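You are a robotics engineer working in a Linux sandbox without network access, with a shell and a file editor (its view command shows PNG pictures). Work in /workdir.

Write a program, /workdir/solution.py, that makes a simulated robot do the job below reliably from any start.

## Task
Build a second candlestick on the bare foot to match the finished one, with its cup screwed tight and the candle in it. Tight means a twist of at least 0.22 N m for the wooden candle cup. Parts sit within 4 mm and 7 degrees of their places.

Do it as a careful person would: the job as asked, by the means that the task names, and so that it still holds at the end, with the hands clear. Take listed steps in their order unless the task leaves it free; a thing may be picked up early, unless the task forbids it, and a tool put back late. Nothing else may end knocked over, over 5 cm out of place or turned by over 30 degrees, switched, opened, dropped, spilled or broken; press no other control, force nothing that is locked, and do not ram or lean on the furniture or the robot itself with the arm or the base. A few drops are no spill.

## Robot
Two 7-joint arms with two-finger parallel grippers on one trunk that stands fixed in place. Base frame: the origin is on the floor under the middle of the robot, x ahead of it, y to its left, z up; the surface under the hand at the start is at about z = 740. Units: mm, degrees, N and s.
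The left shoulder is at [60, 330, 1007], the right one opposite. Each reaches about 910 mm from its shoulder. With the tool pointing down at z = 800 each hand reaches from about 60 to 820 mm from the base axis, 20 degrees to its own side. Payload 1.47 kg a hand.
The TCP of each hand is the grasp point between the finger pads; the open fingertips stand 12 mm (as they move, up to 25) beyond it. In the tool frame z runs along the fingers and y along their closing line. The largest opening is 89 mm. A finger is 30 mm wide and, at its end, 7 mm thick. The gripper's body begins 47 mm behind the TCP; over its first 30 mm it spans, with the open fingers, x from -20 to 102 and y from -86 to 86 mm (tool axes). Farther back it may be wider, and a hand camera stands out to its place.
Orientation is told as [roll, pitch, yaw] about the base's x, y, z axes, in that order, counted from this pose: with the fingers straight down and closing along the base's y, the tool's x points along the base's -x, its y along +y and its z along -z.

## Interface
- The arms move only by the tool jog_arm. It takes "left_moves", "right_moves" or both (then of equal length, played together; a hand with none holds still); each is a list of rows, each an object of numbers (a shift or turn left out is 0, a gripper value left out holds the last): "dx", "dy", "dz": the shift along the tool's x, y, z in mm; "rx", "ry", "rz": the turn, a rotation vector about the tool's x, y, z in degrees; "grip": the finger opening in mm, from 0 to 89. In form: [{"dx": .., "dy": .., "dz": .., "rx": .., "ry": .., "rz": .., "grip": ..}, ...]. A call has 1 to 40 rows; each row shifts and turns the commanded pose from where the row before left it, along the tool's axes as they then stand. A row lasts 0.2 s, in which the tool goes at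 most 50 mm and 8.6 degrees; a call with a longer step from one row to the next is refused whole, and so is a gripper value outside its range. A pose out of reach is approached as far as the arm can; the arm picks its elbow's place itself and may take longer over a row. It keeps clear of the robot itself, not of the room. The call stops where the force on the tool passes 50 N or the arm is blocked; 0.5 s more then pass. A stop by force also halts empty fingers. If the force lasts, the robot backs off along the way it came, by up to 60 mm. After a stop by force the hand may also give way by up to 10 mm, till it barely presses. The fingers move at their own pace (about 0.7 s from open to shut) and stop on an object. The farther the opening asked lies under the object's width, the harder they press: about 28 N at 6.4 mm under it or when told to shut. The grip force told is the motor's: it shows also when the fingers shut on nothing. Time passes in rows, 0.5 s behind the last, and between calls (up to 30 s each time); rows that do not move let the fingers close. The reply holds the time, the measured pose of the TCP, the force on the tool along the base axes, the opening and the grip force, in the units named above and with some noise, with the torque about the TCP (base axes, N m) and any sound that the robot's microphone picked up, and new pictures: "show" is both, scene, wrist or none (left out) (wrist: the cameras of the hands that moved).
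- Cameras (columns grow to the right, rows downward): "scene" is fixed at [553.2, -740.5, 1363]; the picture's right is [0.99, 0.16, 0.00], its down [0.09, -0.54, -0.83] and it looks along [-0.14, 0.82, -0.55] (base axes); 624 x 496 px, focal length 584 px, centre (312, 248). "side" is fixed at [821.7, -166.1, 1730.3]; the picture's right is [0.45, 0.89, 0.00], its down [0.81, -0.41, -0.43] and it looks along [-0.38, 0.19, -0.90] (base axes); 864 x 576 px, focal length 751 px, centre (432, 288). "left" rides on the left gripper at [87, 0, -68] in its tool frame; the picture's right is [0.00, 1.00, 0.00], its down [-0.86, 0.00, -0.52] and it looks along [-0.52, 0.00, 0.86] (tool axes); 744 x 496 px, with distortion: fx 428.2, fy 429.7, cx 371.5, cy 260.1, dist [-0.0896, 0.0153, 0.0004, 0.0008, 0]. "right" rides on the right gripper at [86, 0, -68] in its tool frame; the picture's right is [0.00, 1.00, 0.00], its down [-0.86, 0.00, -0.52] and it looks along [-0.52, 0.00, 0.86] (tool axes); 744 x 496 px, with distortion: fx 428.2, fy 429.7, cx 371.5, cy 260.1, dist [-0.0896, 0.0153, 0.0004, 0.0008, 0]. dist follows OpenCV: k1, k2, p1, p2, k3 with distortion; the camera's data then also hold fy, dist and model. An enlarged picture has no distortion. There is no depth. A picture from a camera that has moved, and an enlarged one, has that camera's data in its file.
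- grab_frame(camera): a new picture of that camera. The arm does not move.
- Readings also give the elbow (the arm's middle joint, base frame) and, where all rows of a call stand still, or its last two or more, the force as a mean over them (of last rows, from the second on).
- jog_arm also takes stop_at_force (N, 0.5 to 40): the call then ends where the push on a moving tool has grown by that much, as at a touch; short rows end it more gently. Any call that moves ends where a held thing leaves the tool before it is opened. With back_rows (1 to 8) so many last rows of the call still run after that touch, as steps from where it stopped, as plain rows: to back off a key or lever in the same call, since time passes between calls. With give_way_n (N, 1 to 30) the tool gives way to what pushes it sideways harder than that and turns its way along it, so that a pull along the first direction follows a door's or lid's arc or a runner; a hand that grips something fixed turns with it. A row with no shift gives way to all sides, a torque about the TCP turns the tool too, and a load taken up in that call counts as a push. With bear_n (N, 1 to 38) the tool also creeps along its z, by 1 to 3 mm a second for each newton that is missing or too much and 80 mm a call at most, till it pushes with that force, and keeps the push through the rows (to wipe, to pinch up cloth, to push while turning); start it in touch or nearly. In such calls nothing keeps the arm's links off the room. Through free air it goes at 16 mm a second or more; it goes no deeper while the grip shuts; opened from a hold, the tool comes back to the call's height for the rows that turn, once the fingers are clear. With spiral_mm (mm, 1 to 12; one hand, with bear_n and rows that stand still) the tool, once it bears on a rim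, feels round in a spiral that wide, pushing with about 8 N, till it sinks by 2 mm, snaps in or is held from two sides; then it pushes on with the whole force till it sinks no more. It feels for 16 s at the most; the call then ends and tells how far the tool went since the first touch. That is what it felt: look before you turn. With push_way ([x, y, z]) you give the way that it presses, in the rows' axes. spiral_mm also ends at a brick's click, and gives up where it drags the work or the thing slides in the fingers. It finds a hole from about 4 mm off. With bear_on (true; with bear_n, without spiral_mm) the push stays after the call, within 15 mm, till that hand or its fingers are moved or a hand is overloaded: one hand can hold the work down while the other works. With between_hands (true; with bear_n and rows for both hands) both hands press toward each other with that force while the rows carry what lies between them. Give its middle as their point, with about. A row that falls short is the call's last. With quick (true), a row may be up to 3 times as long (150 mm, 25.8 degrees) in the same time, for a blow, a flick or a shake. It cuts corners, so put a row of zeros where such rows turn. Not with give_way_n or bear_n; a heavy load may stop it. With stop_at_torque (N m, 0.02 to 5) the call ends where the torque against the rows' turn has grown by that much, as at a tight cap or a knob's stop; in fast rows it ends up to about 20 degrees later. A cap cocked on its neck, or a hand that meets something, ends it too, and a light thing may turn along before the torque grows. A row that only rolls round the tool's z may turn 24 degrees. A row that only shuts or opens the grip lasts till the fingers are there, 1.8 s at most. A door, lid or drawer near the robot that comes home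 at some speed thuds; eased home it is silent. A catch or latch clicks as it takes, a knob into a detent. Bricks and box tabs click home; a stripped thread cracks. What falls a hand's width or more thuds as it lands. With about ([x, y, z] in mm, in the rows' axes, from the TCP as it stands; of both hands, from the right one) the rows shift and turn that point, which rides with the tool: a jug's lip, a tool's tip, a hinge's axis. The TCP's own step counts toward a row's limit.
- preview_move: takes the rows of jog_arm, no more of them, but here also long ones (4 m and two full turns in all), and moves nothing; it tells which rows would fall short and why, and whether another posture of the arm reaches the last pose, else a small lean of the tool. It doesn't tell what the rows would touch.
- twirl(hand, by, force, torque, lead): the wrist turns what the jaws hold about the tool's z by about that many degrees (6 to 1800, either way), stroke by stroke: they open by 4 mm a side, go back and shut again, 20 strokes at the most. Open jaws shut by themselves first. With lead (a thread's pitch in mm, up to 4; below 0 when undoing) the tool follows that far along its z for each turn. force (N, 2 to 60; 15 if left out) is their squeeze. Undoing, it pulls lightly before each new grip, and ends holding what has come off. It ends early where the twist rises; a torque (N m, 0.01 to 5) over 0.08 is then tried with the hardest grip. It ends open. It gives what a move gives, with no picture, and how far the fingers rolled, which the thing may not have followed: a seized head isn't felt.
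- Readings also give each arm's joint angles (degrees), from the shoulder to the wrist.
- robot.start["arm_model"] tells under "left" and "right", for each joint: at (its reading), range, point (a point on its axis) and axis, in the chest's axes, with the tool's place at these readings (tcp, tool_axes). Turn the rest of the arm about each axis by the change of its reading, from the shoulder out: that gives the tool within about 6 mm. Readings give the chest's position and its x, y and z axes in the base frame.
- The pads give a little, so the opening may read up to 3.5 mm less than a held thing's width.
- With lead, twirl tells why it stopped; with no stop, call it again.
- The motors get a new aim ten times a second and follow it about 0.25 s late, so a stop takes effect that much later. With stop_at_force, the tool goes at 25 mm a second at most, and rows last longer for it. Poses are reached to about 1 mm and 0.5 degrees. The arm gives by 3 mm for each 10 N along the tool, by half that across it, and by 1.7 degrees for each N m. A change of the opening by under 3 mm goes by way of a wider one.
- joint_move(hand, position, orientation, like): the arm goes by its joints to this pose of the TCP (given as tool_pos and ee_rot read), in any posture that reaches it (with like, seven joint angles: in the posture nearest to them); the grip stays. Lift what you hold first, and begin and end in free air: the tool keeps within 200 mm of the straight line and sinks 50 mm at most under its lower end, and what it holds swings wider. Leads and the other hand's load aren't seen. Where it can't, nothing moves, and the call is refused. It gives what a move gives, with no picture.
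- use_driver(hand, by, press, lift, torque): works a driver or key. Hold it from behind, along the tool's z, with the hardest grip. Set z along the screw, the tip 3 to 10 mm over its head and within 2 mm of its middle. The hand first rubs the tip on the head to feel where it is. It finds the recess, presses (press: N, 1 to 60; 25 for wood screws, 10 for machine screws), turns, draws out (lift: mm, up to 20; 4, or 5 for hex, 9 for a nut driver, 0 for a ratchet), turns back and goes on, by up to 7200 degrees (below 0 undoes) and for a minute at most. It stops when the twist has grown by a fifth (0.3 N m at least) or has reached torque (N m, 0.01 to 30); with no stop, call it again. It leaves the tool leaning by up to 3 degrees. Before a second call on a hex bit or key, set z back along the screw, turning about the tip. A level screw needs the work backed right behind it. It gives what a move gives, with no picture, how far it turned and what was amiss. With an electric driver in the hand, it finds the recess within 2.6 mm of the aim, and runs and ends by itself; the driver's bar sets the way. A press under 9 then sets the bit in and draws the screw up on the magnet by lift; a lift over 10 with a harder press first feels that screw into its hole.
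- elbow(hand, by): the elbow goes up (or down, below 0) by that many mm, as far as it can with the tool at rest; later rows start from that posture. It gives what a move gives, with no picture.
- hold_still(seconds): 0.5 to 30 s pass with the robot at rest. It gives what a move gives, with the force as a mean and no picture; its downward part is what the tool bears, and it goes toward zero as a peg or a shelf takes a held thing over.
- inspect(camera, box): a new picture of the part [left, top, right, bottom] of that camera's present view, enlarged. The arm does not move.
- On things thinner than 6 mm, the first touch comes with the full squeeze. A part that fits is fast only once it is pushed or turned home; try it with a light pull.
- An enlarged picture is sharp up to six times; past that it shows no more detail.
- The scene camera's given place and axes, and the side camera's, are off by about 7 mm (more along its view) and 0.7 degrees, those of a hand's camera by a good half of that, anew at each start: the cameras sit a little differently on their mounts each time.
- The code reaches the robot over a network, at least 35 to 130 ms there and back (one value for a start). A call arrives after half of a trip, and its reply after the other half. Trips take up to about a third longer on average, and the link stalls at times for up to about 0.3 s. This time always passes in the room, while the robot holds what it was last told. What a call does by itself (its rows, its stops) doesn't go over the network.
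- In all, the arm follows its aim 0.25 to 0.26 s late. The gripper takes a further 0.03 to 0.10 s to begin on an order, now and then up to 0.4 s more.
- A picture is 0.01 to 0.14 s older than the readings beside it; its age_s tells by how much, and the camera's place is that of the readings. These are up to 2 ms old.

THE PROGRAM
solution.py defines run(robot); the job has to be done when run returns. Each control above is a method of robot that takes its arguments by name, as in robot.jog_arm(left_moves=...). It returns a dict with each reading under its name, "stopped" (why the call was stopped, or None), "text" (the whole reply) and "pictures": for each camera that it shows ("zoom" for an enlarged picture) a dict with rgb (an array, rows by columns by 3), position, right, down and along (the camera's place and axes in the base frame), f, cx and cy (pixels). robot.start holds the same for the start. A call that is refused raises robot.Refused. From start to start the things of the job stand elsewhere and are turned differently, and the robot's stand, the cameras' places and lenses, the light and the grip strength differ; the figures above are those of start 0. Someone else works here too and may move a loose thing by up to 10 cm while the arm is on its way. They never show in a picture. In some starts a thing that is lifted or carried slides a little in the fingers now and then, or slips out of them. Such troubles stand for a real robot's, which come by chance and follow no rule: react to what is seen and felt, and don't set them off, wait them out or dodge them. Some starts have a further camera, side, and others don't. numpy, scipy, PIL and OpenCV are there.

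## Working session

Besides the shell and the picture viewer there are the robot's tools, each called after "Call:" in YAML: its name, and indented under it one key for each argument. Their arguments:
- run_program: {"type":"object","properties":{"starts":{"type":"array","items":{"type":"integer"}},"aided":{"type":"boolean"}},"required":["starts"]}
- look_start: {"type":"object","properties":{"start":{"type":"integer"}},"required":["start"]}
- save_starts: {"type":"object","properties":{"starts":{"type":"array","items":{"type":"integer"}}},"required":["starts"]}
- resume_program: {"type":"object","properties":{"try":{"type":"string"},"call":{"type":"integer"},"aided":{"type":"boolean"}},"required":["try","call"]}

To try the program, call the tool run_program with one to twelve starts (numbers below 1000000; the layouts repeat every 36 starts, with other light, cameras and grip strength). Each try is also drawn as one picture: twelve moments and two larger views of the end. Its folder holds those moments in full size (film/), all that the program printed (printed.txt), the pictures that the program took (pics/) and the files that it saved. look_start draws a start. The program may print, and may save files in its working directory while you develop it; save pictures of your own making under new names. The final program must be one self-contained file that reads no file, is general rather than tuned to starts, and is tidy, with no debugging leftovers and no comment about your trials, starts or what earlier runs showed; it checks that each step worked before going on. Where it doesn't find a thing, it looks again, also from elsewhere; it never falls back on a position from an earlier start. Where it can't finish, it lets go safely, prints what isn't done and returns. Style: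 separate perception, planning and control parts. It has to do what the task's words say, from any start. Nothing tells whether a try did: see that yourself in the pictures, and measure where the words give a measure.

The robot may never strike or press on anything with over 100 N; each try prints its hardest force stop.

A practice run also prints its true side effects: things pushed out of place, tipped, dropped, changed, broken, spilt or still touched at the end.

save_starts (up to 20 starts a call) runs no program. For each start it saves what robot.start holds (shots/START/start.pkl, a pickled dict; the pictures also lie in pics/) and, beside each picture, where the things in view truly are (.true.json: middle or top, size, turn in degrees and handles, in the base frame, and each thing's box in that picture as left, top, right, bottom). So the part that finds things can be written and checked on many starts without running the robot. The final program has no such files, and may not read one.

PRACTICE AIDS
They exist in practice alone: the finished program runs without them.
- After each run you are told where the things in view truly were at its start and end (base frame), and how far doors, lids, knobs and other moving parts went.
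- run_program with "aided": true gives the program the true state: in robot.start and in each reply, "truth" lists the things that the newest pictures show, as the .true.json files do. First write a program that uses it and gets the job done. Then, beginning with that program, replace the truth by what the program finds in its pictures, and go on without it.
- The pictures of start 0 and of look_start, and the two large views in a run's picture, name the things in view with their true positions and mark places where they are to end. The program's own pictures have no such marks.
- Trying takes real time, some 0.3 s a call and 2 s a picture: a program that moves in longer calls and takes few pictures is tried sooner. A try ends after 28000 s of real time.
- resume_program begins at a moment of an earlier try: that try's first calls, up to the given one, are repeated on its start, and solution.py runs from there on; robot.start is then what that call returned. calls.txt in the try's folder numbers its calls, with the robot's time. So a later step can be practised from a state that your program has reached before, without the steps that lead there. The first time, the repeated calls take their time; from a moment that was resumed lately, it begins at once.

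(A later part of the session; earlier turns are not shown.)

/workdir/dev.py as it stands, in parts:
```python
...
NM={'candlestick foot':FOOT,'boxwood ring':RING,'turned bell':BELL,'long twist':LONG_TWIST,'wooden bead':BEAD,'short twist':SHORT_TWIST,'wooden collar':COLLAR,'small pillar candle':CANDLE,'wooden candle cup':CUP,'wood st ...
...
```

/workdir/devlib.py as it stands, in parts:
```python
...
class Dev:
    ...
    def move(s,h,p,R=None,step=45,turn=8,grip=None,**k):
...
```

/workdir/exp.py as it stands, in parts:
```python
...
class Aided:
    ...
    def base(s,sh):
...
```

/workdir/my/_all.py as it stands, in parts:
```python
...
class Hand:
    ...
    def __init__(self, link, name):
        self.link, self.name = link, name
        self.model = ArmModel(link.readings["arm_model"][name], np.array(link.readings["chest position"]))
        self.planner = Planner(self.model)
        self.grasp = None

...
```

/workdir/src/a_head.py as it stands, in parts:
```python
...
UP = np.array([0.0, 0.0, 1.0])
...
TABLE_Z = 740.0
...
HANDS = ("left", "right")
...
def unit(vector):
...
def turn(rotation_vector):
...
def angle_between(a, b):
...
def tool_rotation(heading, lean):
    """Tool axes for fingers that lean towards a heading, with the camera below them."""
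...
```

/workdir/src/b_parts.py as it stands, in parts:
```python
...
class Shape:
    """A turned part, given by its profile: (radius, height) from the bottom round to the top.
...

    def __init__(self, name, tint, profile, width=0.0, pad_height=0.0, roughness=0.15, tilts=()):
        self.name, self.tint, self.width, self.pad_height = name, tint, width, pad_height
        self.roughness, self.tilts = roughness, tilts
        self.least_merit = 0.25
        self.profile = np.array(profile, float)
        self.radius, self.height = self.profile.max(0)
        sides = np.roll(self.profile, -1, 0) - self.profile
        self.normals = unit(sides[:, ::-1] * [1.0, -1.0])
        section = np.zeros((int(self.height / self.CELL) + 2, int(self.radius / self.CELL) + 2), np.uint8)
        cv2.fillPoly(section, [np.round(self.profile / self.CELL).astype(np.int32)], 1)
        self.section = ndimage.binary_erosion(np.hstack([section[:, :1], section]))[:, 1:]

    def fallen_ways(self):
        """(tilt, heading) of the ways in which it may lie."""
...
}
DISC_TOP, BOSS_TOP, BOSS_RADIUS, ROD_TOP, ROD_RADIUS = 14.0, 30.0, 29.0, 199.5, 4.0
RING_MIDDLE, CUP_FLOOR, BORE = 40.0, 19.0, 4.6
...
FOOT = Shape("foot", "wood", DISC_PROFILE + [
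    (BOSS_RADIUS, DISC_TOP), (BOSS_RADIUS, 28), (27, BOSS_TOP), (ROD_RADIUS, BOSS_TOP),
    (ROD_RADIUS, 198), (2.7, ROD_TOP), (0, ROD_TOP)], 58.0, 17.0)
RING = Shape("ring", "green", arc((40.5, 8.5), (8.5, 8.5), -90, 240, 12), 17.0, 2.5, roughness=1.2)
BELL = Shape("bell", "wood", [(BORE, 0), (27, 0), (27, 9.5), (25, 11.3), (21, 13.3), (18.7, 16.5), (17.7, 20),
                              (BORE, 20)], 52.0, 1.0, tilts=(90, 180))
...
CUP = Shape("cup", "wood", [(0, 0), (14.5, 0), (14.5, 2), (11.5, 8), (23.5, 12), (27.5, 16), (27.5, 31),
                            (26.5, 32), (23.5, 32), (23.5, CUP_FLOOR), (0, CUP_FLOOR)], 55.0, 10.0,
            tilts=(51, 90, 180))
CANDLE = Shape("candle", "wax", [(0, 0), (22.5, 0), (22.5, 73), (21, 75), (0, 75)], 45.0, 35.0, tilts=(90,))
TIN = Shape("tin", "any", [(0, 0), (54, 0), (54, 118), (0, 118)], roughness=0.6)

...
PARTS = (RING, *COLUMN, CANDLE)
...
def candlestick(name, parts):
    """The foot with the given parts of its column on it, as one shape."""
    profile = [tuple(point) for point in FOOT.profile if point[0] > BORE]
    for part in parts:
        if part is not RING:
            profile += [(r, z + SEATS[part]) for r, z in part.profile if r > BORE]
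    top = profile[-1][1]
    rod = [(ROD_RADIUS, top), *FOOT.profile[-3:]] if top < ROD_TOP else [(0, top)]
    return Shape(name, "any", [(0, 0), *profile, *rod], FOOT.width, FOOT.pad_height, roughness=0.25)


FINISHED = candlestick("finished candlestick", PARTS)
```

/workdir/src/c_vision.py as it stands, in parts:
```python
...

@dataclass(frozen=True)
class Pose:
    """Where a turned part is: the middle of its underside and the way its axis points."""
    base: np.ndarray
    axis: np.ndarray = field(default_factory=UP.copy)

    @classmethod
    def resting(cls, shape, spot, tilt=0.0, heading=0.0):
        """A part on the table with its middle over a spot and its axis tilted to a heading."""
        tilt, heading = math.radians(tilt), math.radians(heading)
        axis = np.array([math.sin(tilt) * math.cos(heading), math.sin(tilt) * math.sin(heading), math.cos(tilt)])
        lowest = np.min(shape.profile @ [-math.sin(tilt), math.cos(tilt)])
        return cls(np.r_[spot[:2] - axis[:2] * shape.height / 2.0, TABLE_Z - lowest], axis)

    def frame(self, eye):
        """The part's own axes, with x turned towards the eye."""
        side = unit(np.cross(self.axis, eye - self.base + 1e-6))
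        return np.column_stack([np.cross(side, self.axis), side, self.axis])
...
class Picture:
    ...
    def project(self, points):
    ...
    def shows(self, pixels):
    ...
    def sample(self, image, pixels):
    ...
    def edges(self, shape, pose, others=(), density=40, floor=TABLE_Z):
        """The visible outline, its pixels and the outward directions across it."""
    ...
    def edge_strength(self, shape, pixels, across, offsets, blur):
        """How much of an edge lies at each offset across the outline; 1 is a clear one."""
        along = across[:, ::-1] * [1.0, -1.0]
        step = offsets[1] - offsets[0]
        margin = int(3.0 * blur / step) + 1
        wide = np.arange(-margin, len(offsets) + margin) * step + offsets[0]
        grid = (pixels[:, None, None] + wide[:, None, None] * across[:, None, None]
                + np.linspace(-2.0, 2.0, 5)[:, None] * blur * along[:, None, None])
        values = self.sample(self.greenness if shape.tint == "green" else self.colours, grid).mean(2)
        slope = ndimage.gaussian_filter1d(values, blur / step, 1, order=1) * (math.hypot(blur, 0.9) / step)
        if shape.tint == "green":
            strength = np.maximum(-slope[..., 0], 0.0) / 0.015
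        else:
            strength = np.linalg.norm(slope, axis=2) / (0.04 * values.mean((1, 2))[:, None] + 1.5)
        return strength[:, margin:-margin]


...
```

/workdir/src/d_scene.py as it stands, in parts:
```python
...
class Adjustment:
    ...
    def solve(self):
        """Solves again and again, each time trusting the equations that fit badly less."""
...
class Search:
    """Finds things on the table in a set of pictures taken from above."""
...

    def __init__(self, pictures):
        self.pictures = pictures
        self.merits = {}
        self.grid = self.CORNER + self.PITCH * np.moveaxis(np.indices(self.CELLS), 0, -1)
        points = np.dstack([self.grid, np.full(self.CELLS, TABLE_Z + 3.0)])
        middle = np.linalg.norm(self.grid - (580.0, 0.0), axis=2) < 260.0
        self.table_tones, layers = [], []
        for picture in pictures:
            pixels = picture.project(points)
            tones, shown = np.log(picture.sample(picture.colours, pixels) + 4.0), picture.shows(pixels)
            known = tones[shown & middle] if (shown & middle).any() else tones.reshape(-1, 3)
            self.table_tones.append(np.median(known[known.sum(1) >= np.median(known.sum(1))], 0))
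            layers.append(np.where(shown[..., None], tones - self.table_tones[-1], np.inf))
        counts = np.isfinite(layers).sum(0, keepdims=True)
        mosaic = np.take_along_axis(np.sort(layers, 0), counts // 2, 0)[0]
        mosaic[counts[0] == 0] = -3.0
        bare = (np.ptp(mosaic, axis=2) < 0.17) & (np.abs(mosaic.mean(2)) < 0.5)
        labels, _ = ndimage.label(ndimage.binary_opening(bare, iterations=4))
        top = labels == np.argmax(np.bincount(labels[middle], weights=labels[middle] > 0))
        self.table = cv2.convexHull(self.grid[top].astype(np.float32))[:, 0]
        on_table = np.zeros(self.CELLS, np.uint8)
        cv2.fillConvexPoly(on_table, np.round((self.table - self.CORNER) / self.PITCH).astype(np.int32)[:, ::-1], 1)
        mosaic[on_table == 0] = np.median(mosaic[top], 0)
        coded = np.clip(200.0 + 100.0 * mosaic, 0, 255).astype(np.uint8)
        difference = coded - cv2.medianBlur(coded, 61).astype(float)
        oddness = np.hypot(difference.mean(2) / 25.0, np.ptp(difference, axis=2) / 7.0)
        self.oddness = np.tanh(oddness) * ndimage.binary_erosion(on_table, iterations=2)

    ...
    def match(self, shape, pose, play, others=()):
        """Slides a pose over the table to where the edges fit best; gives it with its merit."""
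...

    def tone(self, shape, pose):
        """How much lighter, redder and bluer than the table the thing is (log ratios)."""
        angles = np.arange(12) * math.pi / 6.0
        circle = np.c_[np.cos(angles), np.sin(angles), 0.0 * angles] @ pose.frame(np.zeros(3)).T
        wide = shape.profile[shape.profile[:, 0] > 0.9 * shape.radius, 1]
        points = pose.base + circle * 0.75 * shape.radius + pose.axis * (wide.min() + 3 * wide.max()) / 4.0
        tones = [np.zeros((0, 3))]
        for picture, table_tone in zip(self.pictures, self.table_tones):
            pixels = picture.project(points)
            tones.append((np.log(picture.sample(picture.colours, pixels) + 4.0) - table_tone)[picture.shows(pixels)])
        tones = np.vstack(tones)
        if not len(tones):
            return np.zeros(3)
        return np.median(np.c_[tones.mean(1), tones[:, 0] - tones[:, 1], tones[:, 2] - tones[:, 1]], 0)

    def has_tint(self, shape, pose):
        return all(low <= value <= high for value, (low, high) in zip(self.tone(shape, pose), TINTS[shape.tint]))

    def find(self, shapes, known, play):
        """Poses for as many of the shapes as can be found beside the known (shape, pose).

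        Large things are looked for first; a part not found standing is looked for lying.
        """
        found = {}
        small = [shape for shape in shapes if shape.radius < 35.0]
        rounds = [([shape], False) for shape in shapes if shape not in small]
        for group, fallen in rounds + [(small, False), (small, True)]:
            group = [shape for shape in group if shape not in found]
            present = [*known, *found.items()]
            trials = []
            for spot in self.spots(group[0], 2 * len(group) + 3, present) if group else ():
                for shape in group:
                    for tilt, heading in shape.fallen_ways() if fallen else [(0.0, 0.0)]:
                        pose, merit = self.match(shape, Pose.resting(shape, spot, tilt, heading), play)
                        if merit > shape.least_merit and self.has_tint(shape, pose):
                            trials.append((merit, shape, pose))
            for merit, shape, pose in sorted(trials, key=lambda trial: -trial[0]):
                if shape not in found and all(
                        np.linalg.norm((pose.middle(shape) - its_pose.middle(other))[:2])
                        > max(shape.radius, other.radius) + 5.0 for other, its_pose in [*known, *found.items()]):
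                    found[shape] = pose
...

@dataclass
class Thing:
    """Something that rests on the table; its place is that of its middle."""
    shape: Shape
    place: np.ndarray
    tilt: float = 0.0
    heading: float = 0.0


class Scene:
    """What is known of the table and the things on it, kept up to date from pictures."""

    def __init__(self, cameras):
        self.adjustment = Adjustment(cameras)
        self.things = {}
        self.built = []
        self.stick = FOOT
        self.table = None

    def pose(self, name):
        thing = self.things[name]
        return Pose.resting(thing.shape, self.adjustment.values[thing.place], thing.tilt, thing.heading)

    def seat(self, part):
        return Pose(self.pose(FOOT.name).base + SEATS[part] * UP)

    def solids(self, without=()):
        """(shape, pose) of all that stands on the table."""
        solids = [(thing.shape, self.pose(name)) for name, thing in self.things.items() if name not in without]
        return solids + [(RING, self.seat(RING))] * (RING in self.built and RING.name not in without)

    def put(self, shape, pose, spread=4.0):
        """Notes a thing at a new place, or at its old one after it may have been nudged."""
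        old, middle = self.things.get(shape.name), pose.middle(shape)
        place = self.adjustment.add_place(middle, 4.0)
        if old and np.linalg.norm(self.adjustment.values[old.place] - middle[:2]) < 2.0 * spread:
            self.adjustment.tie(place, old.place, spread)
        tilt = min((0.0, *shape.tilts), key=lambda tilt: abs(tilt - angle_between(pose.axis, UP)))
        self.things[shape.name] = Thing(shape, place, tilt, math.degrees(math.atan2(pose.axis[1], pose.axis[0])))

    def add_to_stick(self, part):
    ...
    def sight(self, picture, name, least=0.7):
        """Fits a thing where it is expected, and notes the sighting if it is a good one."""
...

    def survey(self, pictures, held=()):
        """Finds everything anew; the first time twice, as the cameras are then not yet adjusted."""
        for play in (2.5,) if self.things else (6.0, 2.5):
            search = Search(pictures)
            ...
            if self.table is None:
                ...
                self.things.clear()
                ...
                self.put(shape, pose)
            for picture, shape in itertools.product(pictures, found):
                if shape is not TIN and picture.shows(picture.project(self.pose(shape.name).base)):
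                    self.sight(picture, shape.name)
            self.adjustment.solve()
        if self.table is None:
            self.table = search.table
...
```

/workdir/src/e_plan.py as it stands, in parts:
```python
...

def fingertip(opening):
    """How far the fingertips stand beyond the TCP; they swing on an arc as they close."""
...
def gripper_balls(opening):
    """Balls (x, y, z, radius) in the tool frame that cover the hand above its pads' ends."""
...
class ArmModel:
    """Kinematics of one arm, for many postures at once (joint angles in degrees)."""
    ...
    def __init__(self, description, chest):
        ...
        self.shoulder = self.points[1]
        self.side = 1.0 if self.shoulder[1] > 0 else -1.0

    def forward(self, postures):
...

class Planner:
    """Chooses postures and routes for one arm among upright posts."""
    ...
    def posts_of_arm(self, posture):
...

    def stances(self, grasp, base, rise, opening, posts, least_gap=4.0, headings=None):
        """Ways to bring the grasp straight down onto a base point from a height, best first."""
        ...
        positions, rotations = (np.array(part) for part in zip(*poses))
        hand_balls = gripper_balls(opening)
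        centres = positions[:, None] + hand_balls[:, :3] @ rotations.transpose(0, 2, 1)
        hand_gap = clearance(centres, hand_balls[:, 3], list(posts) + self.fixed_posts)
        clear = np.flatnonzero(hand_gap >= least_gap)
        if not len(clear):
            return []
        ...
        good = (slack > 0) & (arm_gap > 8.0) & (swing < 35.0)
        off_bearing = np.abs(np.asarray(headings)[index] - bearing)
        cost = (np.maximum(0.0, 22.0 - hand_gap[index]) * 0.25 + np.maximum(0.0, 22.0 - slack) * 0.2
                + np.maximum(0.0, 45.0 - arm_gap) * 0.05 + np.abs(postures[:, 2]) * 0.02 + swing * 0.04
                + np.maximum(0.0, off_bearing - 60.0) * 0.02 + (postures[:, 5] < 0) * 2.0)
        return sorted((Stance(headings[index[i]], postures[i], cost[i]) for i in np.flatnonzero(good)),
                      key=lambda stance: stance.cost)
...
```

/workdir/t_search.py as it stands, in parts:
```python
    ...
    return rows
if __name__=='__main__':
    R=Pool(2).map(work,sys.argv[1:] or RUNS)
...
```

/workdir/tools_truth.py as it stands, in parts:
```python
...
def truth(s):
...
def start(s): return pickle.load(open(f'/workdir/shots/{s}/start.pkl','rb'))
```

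```bash
cd /workdir
python3 - <<'E'
s=open('src/b_parts.py').read()
s=s.replace("        self.least_merit = 0.25\n","")
s=s.replace('''        sides = np.roll''','''        wide = self.profile[self.profile[:, 0] >= self.radius - 1.0, 1]
        self.band = wide.min(), wide.max()
        sides = np.roll''')
a=s.index('ANY = '); b=s.index('DISC_TOP, BOSS_TOP,')
s=s[:a]+'''@dataclass(frozen=True)
class Looks:
    """How much lighter, redder and bluer than the table a thing is, and how clear its edges."""
    lighter: tuple = (-9.0, 9.0)
    redder: tuple = (-9.0, 9.0)
    bluer: tuple = (-9.0, 9.0)
    least_merit: float = 0.55


WOOD = Looks(lighter=(-9.0, -0.35), redder=(0.03, 0.2))
GREEN = Looks(redder=(-9.0, -0.15))
PINK = Looks(redder=(0.22, 9.0))
PALE = Looks(lighter=(-0.35, 9.0), redder=(-0.1, 0.2), least_merit=0.45)
WREATHED = Looks(lighter=(-9.0, -0.6), bluer=(-9.0, 0.0), least_merit=0.3)
METAL = Looks(bluer=(0.03, 9.0), least_merit=0.2)

'''+s[b:]
for a,b in (('"wood"','WOOD'),('"green"','GREEN'),('"pink"','PINK'),('"cream"','PALE'),('"wax"','PALE'),('Shape("tin", "any"','Shape("tin", METAL'),('Shape(name, "any"','Shape(name, WREATHED')): s=s.replace(a,b)
s=s.replace('name, tint, profile','name, looks, profile').replace('self.name, self.tint, self.width, self.pad_height = name, tint,','self.name, self.looks, self.width, self.pad_height = name, looks,')
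s=s.replace('(ROD_RADIUS, 198), (2.7, ROD_TOP), (0, ROD_TOP)], 58.0, 17.0)','(ROD_RADIUS, 198), (2.7, ROD_TOP), (0, ROD_TOP)], 2 * ROD_RADIUS, 40.0)')
s=s.replace('''    return Shape(name, WREATHED, [(0, 0), *profile, *rod], FOOT.width, FOOT.pad_height, roughness=0.25)''','''    hold = (BELL.width, BOSS_TOP + 4.0) if BELL in parts else (FOOT.width, FOOT.pad_height)
    return Shape(name, WREATHED, [(0, 0), *profile, *rod], *hold, roughness=0.25)''')
open('src/b_parts.py','w').write(s)
s=open('src/c_vision.py').read()
s=s.replace('shape.tint == "green"','shape.looks is GREEN')
open('src/c_vision.py','w').write(s)

s=open('src/d_scene.py').read()
a=s.index('    def tone(self'); b=s.index('@dataclass\nclass Thing')
s=s[:a]+'''    def tone(self, shape, pose):
        """How much lighter, redder and bluer than the table the thing is, as logarithms."""
        angles = np.arange(12) * math.pi / 6.0
        circle = np.c_[np.cos(angles), np.sin(angles), 0.0 * angles] @ pose.frame(np.zeros(3)).T
        points = pose.base + circle * 0.75 * shape.radius + pose.axis * np.average(shape.band, weights=(1, 3))
        tones = []
        for picture, table_tone in zip(self.pictures, self.table_tones):
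            pixels = picture.project(points)
            tones += list((np.log(picture.sample(picture.colours, pixels) + 4.0) - table_tone)[picture.shows(pixels)])
        red, green, blue = np.array(tones or [np.zeros(3)]).T
        return np.median([(red + green + blue) / 3.0, red - green, blue - green], 1)

    def has_colour(self, shape, pose):
        ranges = shape.looks.lighter, shape.looks.redder, shape.looks.bluer
        return all(low <= value <= high for value, (low, high) in zip(self.tone(shape, pose), ranges))

    def find(self, shapes, known, play):
        """Poses for as many of the shapes as can be found beside the known (shape, pose).

        Large things are looked for first; a part that is not found standing, also lying.
        """
        found = {}
        small = [shape for shape in shapes if shape.radius < 35.0]
        for group in [[shape] for shape in shapes if shape not in small] + [small]:
            present = [*known, *found.items()]
            trials = []
            for spot in self.spots(group[0], len(group) + 4, present) if group else ():
                for shape in group:
                    trials += self.trials(shape, spot, [(0.0, 0.0)], play)
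            chosen = self.choose(trials, present)
            doubtful = [shape for shape in group if shape.tilts and chosen.get(shape, (0.0,))[0] < 0.76]
            settled = present + [(shape, pose) for shape, (_, pose) in chosen.items() if shape not in doubtful]
            for spot in self.spots(group[0], len(doubtful) + 3, settled) if doubtful and self.mishap else ():
                for shape in doubtful:
                    trials += self.trials(shape, spot, shape.fallen_ways(), play)
            found.update({shape: pose for shape, (_, pose) in self.choose(trials, present).items()})
        return found

    def trials(self, shape, spot, ways, play):
        """(merit, shape, pose) for those ways (tilt, heading) to rest near a spot that fit."""
        matches = [self.match(shape, Pose.resting(shape, spot, *way), play) for way in ways]
        return [(merit, shape, pose) for pose, merit in matches
                if merit > shape.looks.least_merit and self.has_colour(shape, pose)]

    @staticmethod
    def choose(trials, present):
        """The best trial for each shape, no two things in one place."""
        chosen, present = {}, list(present)
        for merit, shape, pose in sorted(trials, key=lambda trial: -trial[0]):
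            if shape not in chosen and all(np.linalg.norm((pose.middle(shape) - its_pose.middle(other))[:2])
                                           > max(shape.radius, other.radius) + 5.0 for other, its_pose in present):
                chosen[shape] = merit, pose
                present.append((shape, pose))
        return chosen


'''+s[b:]
s=s.replace('''    def __init__(self, pictures):
        self.pictures = pictures
        self.merits = {}
''','''    def __init__(self, pictures, mishap=False):
        self.pictures, self.mishap = pictures, mishap
''')
a=s.index('    def survey(self')
s=s[:a]+'''    def sight_all(self, picture, within):
        """Sights every thing that the picture shows from no farther than the given distance."""
        fits = {}
        for name, thing in self.things.items():
            middle = self.pose(name).middle(thing.shape)
            near = np.linalg.norm(middle - picture.eye) < within
            if near and thing.shape is not TIN and picture.shows(picture.project(thing.shape.profile[:, 1:] * UP
                                                                                 + self.pose(name).base)).any():
                fits[name] = self.sight(picture, name)
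        return fits

    def first_survey(self, pictures):
        """Finds everything, adjusts the cameras by it, and then does so again more closely."""
        for play in (6.0, 2.5):
            search = Search(pictures)
            self.adjustment.equations.clear()
            self.things.clear()
            self.note(search.find([FOOT, FINISHED, TIN, *PARTS], [], play), pictures)
        self.table = search.table

    def survey(self, pictures, wanted, held):
        """Finds the stick and the loose parts anew, also a wanted part that fell onto the stick."""
        search = Search(pictures, mishap=True)
        for part in PARTS:
            self.things.pop(part.name, None)
        known = self.solids([FOOT.name, RING.name])
        large = [shape for shape in (self.stick, FINISHED) if shape is self.stick or shape.name not in self.things]
        found = search.find(large, known, 2.5)
        self.stick_is_lost = self.stick not in found
        self.note(found, pictures, list(found))
        if wanted not in (None, held, *self.built) and not self.stick_is_lost:
            seat = self.seat(wanted)
            pose, merit = search.match(wanted, seat, 2.5, self.solids())
            if merit > wanted.looks.least_merit and np.linalg.norm(pose.base - seat.base) < 6.0 \\
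                    and search.has_colour(wanted, pose):
                self.add_to_stick(wanted)
        loose = [part for part in PARTS if part not in (held, *self.built)]
        found = search.find(loose, self.solids(), 2.5)
        self.note(found, pictures, list(found))
        self.search = search

    def note(self, found, pictures):
        for shape, pose in found.items():
            self.put(shape, pose)
        for _ in range(1):
            for picture, shape in itertools.product(pictures, found):
                if shape is not TIN and picture.shows(picture.project(self.pose(shape.name).base)):
                    self.sight(picture, shape.name)
            self.adjustment.solve()

    def posts(self, without=()):
        """Upright posts (x, y, radius, bottom, top) that cover the things and the wall behind them."""
        if self.table is None:
            return [(650.0, 0.0, 520.0, TABLE_Z, TABLE_Z + FINISHED.height + 8.0)]
        posts = []
        for name, thing in self.things.items():
            shape, middle = thing.shape, self.pose(name).middle(thing.shape)
            if name == FOOT.name and self.stick_is_lost:
                sizes = [(160.0, shape.height)]
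            elif name in without:
                sizes = []
            elif name in (FOOT.name, FINISHED.name):
                column = shape.profile[shape.profile[:, 0] > BORE, 1].max()
                sizes = [(shape.radius, BOSS_TOP if shape is not FOOT else DISC_TOP), (BOSS_RADIUS, column),
                         (ROD_RADIUS, shape.height + 4.0 * (column > ROD_TOP))]
            elif thing.tilt % 180.0:
                sizes = [(math.hypot(shape.radius, shape.height / 2.0), 2.0 * shape.radius)]
            else:
                sizes = [(shape.radius, shape.height)]
            posts += [(*middle[:2], radius, TABLE_Z, TABLE_Z + top) for radius, top in sizes]
        if FINISHED.name in self.things:
            corners = cv2.boxPoints(cv2.minAreaRect(self.table))
            sides = (corners + np.roll(corners, 1, 0)) / 2.0
            outward = unit(sides - corners.mean(0))
            back = np.argmin(np.sum((sides - self.pose(FINISHED.name).base[:2]) * outward, 1))
            posts.append((*(sides[back] + 5000.0 * outward[back]), 5000.0, 0.0, 3000.0))
        return posts

    def room_at(self, spots, without):
        """How far each spot is from the table's edge and from the things on it."""
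        room = np.array([cv2.pointPolygonTest(self.table, tuple(spot), True) for spot in spots.tolist()])
        for x, y, radius, _, _ in self.posts(without):
            room = np.minimum(room, np.linalg.norm(spots - (x, y), axis=1) - radius)
        return room


'''
s=s.replace("self.note(found, pictures, list(found))","self.note(found, pictures)").replace('''        for _ in range(1):
            for picture, shape in itertools.product(pictures, found):
                if shape is not TIN and picture.shows(picture.project(self.pose(shape.name).base)):
                    self.sight(picture, shape.name)
            self.adjustment.solve()
''','''        for picture, shape in itertools.product(pictures, found):
            if shape is not TIN and picture.shows(picture.project(self.pose(shape.name).base)):
                self.sight(picture, shape.name)
        self.adjustment.solve()
''')
s=s.replace("        self.stick = FOOT\n","        self.stick, self.stick_is_lost = FOOT, False\n")
open('src/d_scene.py','w').write(s)

s=open('src/e_plan.py').read()
a=s.index('@dataclass\nclass Grasp'); b=s.index('class Planner')
s=s[:a]+'''@dataclass
class Grasp:
    """How a hand holds a part: the tool's axes in the part's frame, and its base in the tool's."""
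    shape: Shape
    axes: np.ndarray
    anchor: np.ndarray
    gape: float

    @classmethod
    def standing(cls, shape, lean, side=0.0, spare=24.0):
        """The part's axis runs through the pads' lowest corner, or their middle if upright."""
        axes = tool_rotation(0.0, lean)
        corner = np.array([15.0 * np.sign(lean), side * RING_MIDDLE, fingertip(shape.width)])
        pad_height = max(shape.pad_height, (axes @ corner)[2] - np.min(HAND_OUTLINE @ axes[2]) + 10.0)
        if pad_height > max(shape.pad_height, shape.band[1] - 12.0):
            return None
        anchor = corner + axes.T @ np.array([np.sign(lean), 0.0, -pad_height])
        return cls(shape, axes, anchor, min(89.0, shape.width + spare))

    @classmethod
    def fallen(cls, shape, lean, roll, along_pad, height):
        """The given point of the pads' ends meets the part's axis at a height."""
        axes = tool_rotation(roll, lean)
        anchor = np.array([along_pad, 0.0, fingertip(shape.width) - 5.0]) - axes[2] * height
        return cls(shape, axes, anchor, min(89.0, shape.width + 24.0))

    def tool_pose(self, pose, heading):
        """Where the tool is for a pose of the part; a tilted part sets the heading itself."""
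        if np.hypot(*pose.axis[:2]) > 0.01:
            heading = math.degrees(math.atan2(pose.axis[1], pose.axis[0]))
        tilt = angle_between(pose.axis, UP)
        rotation = Rotation.from_euler("ZY", [heading, tilt], degrees=True).as_matrix() @ self.axes
        return pose.base - rotation @ self.anchor, rotation

    def part_pose(self, position, rotation):
        return Pose(position + rotation @ self.anchor, rotation @ self.axes[2])

    def follow(self, pose, position, rotation):
        """Takes over the pose in which the part was seen, with the tool at the given one."""
        self.anchor = rotation.T @ (pose.base - position)
        self.axes = self.axes @ turn(np.cross(rotation.T @ pose.axis, self.axes[2]))

    def clears_table(self, tilt):
        position, rotation = self.tool_pose(Pose.resting(self.shape, np.zeros(2), tilt), 0.0)
        tips = np.array([(x, 0.0, fingertip(self.shape.width)) for x in (-15.0, 15.0)])
        return (rotation[2, 2] < -0.4 and position[2] + np.min(tips @ rotation[2]) > TABLE_Z + 1.5
                and position[2] + np.min(HAND_OUTLINE @ rotation[2]) > TABLE_Z + 8.0)

    def load_balls(self):
        """Balls in the tool frame that cover the held part."""
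        radius = self.shape.radius
        return np.array([(*(self.anchor + self.axes[2] * z), radius + 2.0)
                         for z in np.linspace(0.5, 1.0, 3) * max(self.shape.height - radius / 2, radius)])


@dataclass
class Stance:
    """A pose of the part, the hand's heading, and the posture at the top of a straight way down."""
    pose: Pose
    heading: float
    top: np.ndarray
    cost: float


'''+s[b:]
a=s.index('    def stances('); b=s.index('        hand_balls = gripper_balls(opening)\n        centres')
s=s[:a]+'''    def stances(self, grasp, ways, rise, opening, posts, least_gap=4.0):
        """Of the ways (pose, heading), those to which the grasp can come straight down; best first."""
        positions, rotations = map(np.array, zip(*(grasp.tool_pose(*way) for way in ways)))
'''+s[b:]
s=s.replace('''        clear = np.flatnonzero(hand_gap >= least_gap)
''','''        stretch = np.linalg.norm(positions + rotations @ self.model.wrist - self.model.shoulder, axis=1)
        clear = np.flatnonzero((hand_gap >= least_gap) & (stretch < self.model.reach))
''')
s=s.replace('''        off_bearing = np.abs(np.asarray(headings)[index] - bearing)
''','''        inward = np.sum(rotations[index, :2, 2] * unit(self.model.shoulder[:2] - positions[index, :2]), 1)
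''').replace("np.maximum(0.0, off_bearing - 60.0) * 0.02","np.maximum(0.0, inward + 0.3) * 2.5")
s=s.replace("Stance(headings[index[i]], postures[i], cost[i])","Stance(*ways[index[i]], postures[i], cost[i])")
s=s.replace('''        self.side = 1.0 if self.shoulder[1] > 0 else -1.0
''','''        self.wrist = self.tool_axes.T @ (self.points[5] - self.tcp)
        self.reach = np.linalg.norm(np.diff(self.points[[1, 3, 5]], axis=0), axis=1).sum()
''')
s=s.replace('''def fingertip(''','''HAND_OUTLINE = np.array([(95, 0, -70), (107, 0, -90), (-20, 0, -50), (-55, 0, -87), (-55, 0, -122)], float)
HEADINGS = np.arange(0.0, 360.0, 10.0)
LIFT = 100.0


def fingertip(''',1)
s=s.rstrip('\n')+'''


@dataclass
class Move:
    """Which hand takes a thing, how, and where it takes it."""
    hand: str
    grasp: Grasp
    source: Stance
    target: Stance

    @property
    def cost(self):
        return self.source.cost + self.target.cost + 0.02 * np.abs(self.source.top - self.target.top).max()


def cheapest(hand, grasp, sources, targets):
    moves = [Move(hand, grasp, *pair) for pair in itertools.product(sources[:10], targets[:10])]
    return [min(moves, key=lambda move: move.cost)] if moves else []


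class Tactics:
    """Chooses the next move from what the scene holds."""

    def __init__(self, scene, planners):
        self.scene, self.planners = scene, planners

    def posts(self, hand, without=()):
        other = next(planner for name, planner in self.planners.items() if name != hand)
        return self.scene.posts(without) + other.posts_of_arm(other.parked)

    def on_table(self, hand, grasp, poses, rise=LIFT):
        """Stances for taking a thing from, or setting it at, any of the poses."""
        ways = [(pose, heading) for pose in poses
                for heading in (HEADINGS if abs(pose.axis[2]) > 0.99 else [0.0])]
        return self.planners[hand].stances(grasp, ways, rise, grasp.gape, self.posts(hand, [grasp.shape.name]))

    def on_stick(self, hand, grasp, shift=0.0):
        """Stances for lowering a part to its seat."""
        part = grasp.shape
        seat = Pose(self.scene.seat(part).base + shift + UP * (BOSS_TOP - DISC_TOP) * (part is RING))
        posts = self.posts(hand, [part.name, FOOT.name])
        if part not in (CUP, CANDLE):
            posts.append((*seat.base[:2], ROD_RADIUS, TABLE_Z, TABLE_Z + ROD_TOP))
        rise = max(TABLE_Z + ROD_TOP + 35.0 - seat.base[2], 50.0)
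        return self.planners[hand].stances(grasp, [(seat, heading) for heading in HEADINGS], rise,
                                           part.width + 10.0, posts)

    @staticmethod
    def grasps(shape, leans, spare=24.0):
        sides = (-1.0, 1.0) if shape is RING else (0.0,)
        return filter(None, (Grasp.standing(shape, lean, side, spare) for lean in leans for side in sides))

    def mounting(self, part, pose):
        """The best move that takes a standing part straight to its seat, or None."""
        for leans, spare in (((0,), 24.0), ((0,), 12.0)) if part is CUP else (((40,), 24.0), ((45, 50), 14.0)):
            moves = []
            for hand, grasp in itertools.product(self.planners, self.grasps(part, leans, spare)):
                sources = self.on_table(hand, grasp, [pose])
                moves += cheapest(hand, grasp, sources, sources and self.on_stick(hand, grasp))
            if moves:
                return min(moves, key=lambda move: move.cost)
        return None

    def free_spots(self, part, hand, near):
        """Roomy spots on the table that are handy for an arm, the nearer ones first."""
        spots = np.mgrid[300.0:760.0:30.0, -420.0:421.0:30.0].reshape(2, -1).T
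        room = self.scene.room_at(spots, [part.name]) - part.radius
        handy = np.linalg.norm(spots - self.planners[hand].model.shoulder[:2], axis=1) - 500.0
        cost = np.abs(handy) + 0.3 * np.linalg.norm(spots - near[:2], axis=1) - 4.0 * np.minimum(room, 70.0)
        chosen = []
        for index in np.argsort(cost):
            if room[index] > 20.0 and all(np.linalg.norm(spots[index] - spot) > 70.0 for spot in chosen):
                chosen.append(spots[index])
        return chosen[:8]

    def setting_down(self, hand, grasp, tilt, near, is_good=lambda pose: True):
        """Stances for setting a held part down at a tilt, in the first free spot that is good."""
        for spot in self.free_spots(grasp.shape, hand, near):
            poses = [Pose.resting(grasp.shape, spot, tilt, heading) for heading in (HEADINGS if tilt else [0.0])]
            for stance in self.on_table(hand, grasp, poses)[:6 if tilt else 1]:
                if is_good(stance.pose):
                    return [stance]
        return []

    def bringing_near(self, part, pose):
        """A move that takes a standing part to where it can be mounted from, or None."""
        for grasp in self.grasps(part, (40, 50, 20, 0, -30, -45, -55, -65), 14.0):
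            for hand in self.planners:
                sources = self.on_table(hand, grasp, [pose], 85.0)
                targets = sources and self.setting_down(hand, grasp, 0.0, pose.base,
                                                        lambda there: self.mounting(part, there))
                if targets:
                    return cheapest(hand, grasp, sources, targets)[0]
        return None

    @staticmethod
    def grasps_of_fallen(part, tilt, end_tilt):
        """For each lean and side, the most central hold that clears the table at both tilts."""
        middle, spread = np.mean(part.band), min(np.ptp(part.band) / 2.0 - 2.0, 14.0)
        holds = sorted(itertools.product((0.0, -6.0, 6.0, -11.0, 11.0), np.linspace(-spread, spread, 5)),
                       key=lambda hold: abs(hold[0]) + 0.5 * abs(hold[1]))
        for lean in (0, -20, 20, -30, 30, -40, 35, -45, 40, -50, 45, -55, 50, -60, -65):
            for roll, sign in ((0.0, 1.0), (180.0, -1.0)):
                grasps = (Grasp.fallen(part, lean + sign * tilt, roll, along, middle + up) for along, up in holds)
                yield from itertools.islice((grasp for grasp in grasps
                                             if grasp.clears_table(tilt) and grasp.clears_table(end_tilt)), 1)

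    def righting(self, part, pose, tilt, may_turn=True):
        """A move that stands a fallen part up, or at least brings it nearer to that, or None."""
        ends = [end for end in (0.0, 51.0, 68.0, 90.0) if end < tilt - 30.0] + [tilt] * may_turn
        for end in ends:
            def is_good(there):
                return end < tilt or self.righting(part, there, tilt, False)

            for grasp, hand in itertools.product(self.grasps_of_fallen(part, tilt, end), self.planners):
                sources = self.on_table(hand, grasp, [pose])
                targets = sources and self.setting_down(hand, grasp, end, pose.base, is_good)
                if targets:
                    return cheapest(hand, grasp, sources, targets)[0]
        return None

    def can_screw(self, shift=0.0):
        grasp = Grasp.standing(CUP, 0)
        return any(self.on_stick(hand, grasp, shift) for hand in self.planners)

    def pulling_foot(self):
        """The shortest slide of the foot that brings its top within reach from above, or None."""
        pose = self.scene.pose(FOOT.name)
        room_now = self.scene.room_at(pose.base[None, :2], [FOOT.name])[0]
        for length, angle in itertools.product((25.0, 35.0, 45.0, 70.0, 100.0, 140.0), (0, 25, -25, 50, -50)):
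            for planner in self.planners.values():
                way = turn(math.radians(angle) * UP) @ unit((planner.model.shoulder - pose.base) * [1, 1, 0])
                path = pose.base[:2] + np.linspace(0.0, length, 8)[:, None] * way[:2]
                roomy = self.scene.room_at(path, [FOOT.name]).min() > min(FOOT.radius + 8.0, room_now - 1.0)
                if roomy and self.can_screw((length - 10.0) * way):
                    moves = self.slides(pose, Pose(pose.base + length * way))
                    if moves:
                        return min(moves, key=lambda move: move.cost)
        return None

    def slides(self, start, end):
        """Moves that take hold of the stick low down and slide it, keeping the hand's heading."""
        grasp, moves = Grasp.standing(self.scene.stick, 40), []
        for hand in self.planners:
            sources, targets = (self.on_table(hand, grasp, [pose], ROD_TOP) for pose in (start, end))
            moves += [Move(hand, grasp, source, target) for source, target in itertools.product(sources, targets)
                      if source.heading == target.heading and np.abs(source.top - target.top).max() < 35.0]
        return moves


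'''
open('src/e_plan.py','w').write(s)
E
cat > t_plan.py <<'E'
from dev import *
from multiprocessing import Pool
def true_scene(s):
    st=start(s); T=truth(s); S=Scene(('left','right'))
    for f in glob.glob(f'runs/*_start{s}/printed.txt'): pass
    for n,t in T.items():
        sh=NM.get(n,FINISHED); S.put(sh,Pose.resting(sh,np.array(t['centre'][:2])))
    if FINISHED.name in S.things:
        c=S.pose(FINISHED.name).base[:2]; R=turn(UP*math.radians(T['finished candlestick']['yaw']+90))[:2,:2]
        S.table=(c+np.array([[125,-330],[125,510],[-505,510],[-505,-330]])@R.T).astype('f4')
    else: S.table=np.array([[330,-450],[1000,-450],[1000,470],[330,470]],'f4')
    return S,Tactics(S,{h:Planner(ArmModel(st['arm_model'][h],np.array(st['chest position']))) for h in HANDS})
def work(s):
    S,K=true_scene(s); t0=time.time(); out=[]
    if not K.can_screw():
        m=K.pulling_foot()
        if m is None: return f'{s} NO PULL'
        out.append(f'pull{(m.target.pose.base-m.source.pose.base)[:2].round()}'); S.put(FOOT,m.target.pose)
    for p in PARTS:
        m=K.mounting(p,S.pose(p.name))
        if m is None:
            b=K.bringing_near(p,S.pose(p.name))
            if b is None: out.append('**'+p.name); S.add_to_stick(p); continue
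            out.append(f'near:{b.hand[0]}{b.target.pose.base[:2].round()}'); m=K.mounting(p,b.target.pose)
        out.append(f'{p.name[:4]}:{m.hand[0]}{angle_between(m.grasp.axes[:,2],-UP):.0f}/{m.cost:.0f}'); S.add_to_stick(p)
    return f'{s} '+' '.join(out)+f' {time.time()-t0:.0f}s'
if __name__=='__main__':
    for r in Pool(2).map(work,[int(a) for a in sys.argv[1:]] or range(36)): print(r)
E
time OMP_NUM_THREADS=1 python3 t_plan.py
```

```text
0 ring:l45/5 bell:l40/2 long:r40/2 bead:r40/1 shor:l40/1 coll:r40/1 cup:l0/2 cand:r40/1 6s
1 ring:l45/5 bell:r40/3 long:l40/2 bead:r40/1 shor:l40/1 coll:r40/1 cup:l0/3 cand:l40/1 6s
2 ring:l45/7 bell:l40/2 long:l40/1 bead:l40/1 shor:l50/3 coll:l40/1 near:l[480.  60.] cup:l0/3 cand:r40/1 6s
3 ring:l45/5 bell:r40/2 long:l40/2 bead:l40/1 shor:r40/2 coll:l40/1 cup:r0/2 cand:l40/1 7s
4 pull[-31.  16.] ring:l45/5 bell:r40/4 long:r40/1 bead:l40/2 shor:r40/1 coll:r40/1 cup:l0/4 cand:l40/1 8s
5 ring:l45/5 bell:r40/2 long:r40/1 bead:r40/1 shor:l40/1 coll:l40/1 cup:l0/2 cand:l40/1 6s
6 ring:l45/5 bell:r40/2 long:l40/2 bead:l40/1 shor:r40/1 coll:l40/2 cup:l0/2 cand:l40/1 7s
7 ring:l45/6 bell:r40/2 long:l40/2 bead:r40/1 shor:r40/1 coll:r40/1 cup:r0/5 cand:r40/1 7s
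8 ring:r45/5 bell:r40/2 long:l40/1 bead:r40/2 shor:l40/2 coll:r40/1 cup:r0/6 cand:r40/1 6s
9 ring:l45/7 bell:r40/2 long:l40/2 bead:l40/1 shor:r40/1 coll:l40/1 cup:r0/3 cand:l40/1 6s
10 ring:r45/5 bell:l40/4 long:l40/2 bead:l40/1 shor:l40/2 coll:l40/1 cup:r0/2 cand:r40/1 6s
11 ring:l45/5 bell:l40/2 long:r40/2 bead:r40/1 shor:l40/1 coll:l40/1 cup:r0/6 cand:l40/1 7s
12 pull[-32. -13.] ring:l45/5 bell:l40/2 long:r40/1 bead:l40/1 shor:l40/5 coll:r40/1 cup:r0/4 cand:r40/1 7s
13 ring:l45/6 bell:l40/2 long:r40/2 bead:r40/1 shor:r40/1 coll:l40/1 cup:r0/2 cand:r40/1 4s
14 ring:l45/5 bell:l40/2 long:l40/2 bead:l40/1 shor:l40/2 coll:l40/2 cup:r0/3 cand:r40/1 5s
15 ring:l45/5 bell:l40/2 long:l40/2 bead:l40/1 shor:r40/5 coll:r40/1 cup:r0/3 cand:r40/1 6s
16 ring:l45/5 bell:r40/5 long:l40/2 bead:l40/1 shor:r40/2 coll:r40/1 cup:l0/3 cand:r40/1 6s
17 ring:l45/7 bell:l40/2 long:l40/1 bead:l40/1 shor:r40/1 coll:l40/1 near:l[450.   0.] cup:l0/3 cand:r40/1 4s
18 ring:l45/5 bell:r40/2 long:l40/2 bead:r40/1 shor:r40/1 coll:r40/1 cup:l0/2 cand:l40/1 6s
19 ring:r45/5 bell:r40/2 long:r40/2 bead:r40/2 shor:r40/1 coll:r40/1 cup:r0/5 cand:r40/1 4s
20 ring:l45/5 bell:r40/3 long:l40/2 bead:r40/1 shor:r40/1 coll:l40/1 cup:r0/2 cand:l40/1 5s
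21 ring:r45/5 bell:l40/2 long:r40/2 bead:l40/1 shor:r40/1 coll:r40/1 cup:r0/7 cand:l40/1 7s
22 pull[-43.  12.] ring:l45/5 bell:r40/3 long:l40/2 bead:l40/1 shor:l40/1 coll:r40/1 cup:l0/4 cand:l40/1 8s
23 ring:l45/5 bell:r40/2 long:r40/2 bead:r40/1 shor:r40/2 coll:r40/1 cup:r0/3 cand:r40/1 7s
24 ring:l45/5 bell:l40/2 long:r40/1 bead:l40/1 shor:l40/1 coll:r40/1 near:l[540. 210.] cup:l0/3 cand:r40/1 5s
25 ring:l45/5 bell:r40/2 long:r40/2 bead:r40/2 shor:r40/1 coll:r40/1 cup:r0/3 cand:l40/1 7s
26 ring:l45/5 bell:l40/3 long:l40/4 bead:r40/1 shor:l40/1 coll:l40/1 cup:l0/3 cand:r40/1 5s
27 ring:r45/5 bell:l40/2 long:r40/2 bead:r40/1 shor:r40/1 coll:l40/1 cup:r0/4 cand:r40/1 6s
28 ring:l45/5 bell:l40/2 long:r40/2 bead:r40/1 shor:r40/1 coll:l40/1 cup:r0/6 cand:l40/1 6s
29 pull[-68.  17.] ring:r45/5 bell:l40/2 long:l40/2 bead:l40/1 shor:l40/1 coll:l40/1 near:l[480.  60.] cup:l0/3 cand:r40/2 10s
30 ring:l45/5 bell:r40/2 long:r40/2 bead:l40/1 shor:r40/2 coll:l40/1 cup:r0/3 cand:r40/1 7s
31 ring:l45/5 bell:r40/2 long:r40/2 bead:r40/1 **short twist coll:r40/1 cup:r0/5 cand:r40/1 5s
32 ring:l45/5 bell:r40/5 long:l40/2 bead:l40/2 shor:l40/2 coll:r40/2 near:l[450.   0.] cup:l0/6 cand:l40/1 6s
33 pull[-22. -11.] ring:r45/5 bell:r40/2 long:r40/1 bead:r40/3 shor:l40/1 coll:l40/1 cup:r0/5 cand:r40/1 7s
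34 ring:l45/5 bell:l40/4 long:l40/3 bead:l40/1 shor:r40/1 coll:l40/2 cup:r0/3 cand:l40/1 6s
35 pull[-22. -11.] ring:r45/5 bell:r40/2 long:l40/2 bead:l40/1 shor:l40/1 coll:r40/1 cup:r0/4 cand:r40/1 7s
real	2m4.252s
user	3m43.799s
sys	0m0.413s
```

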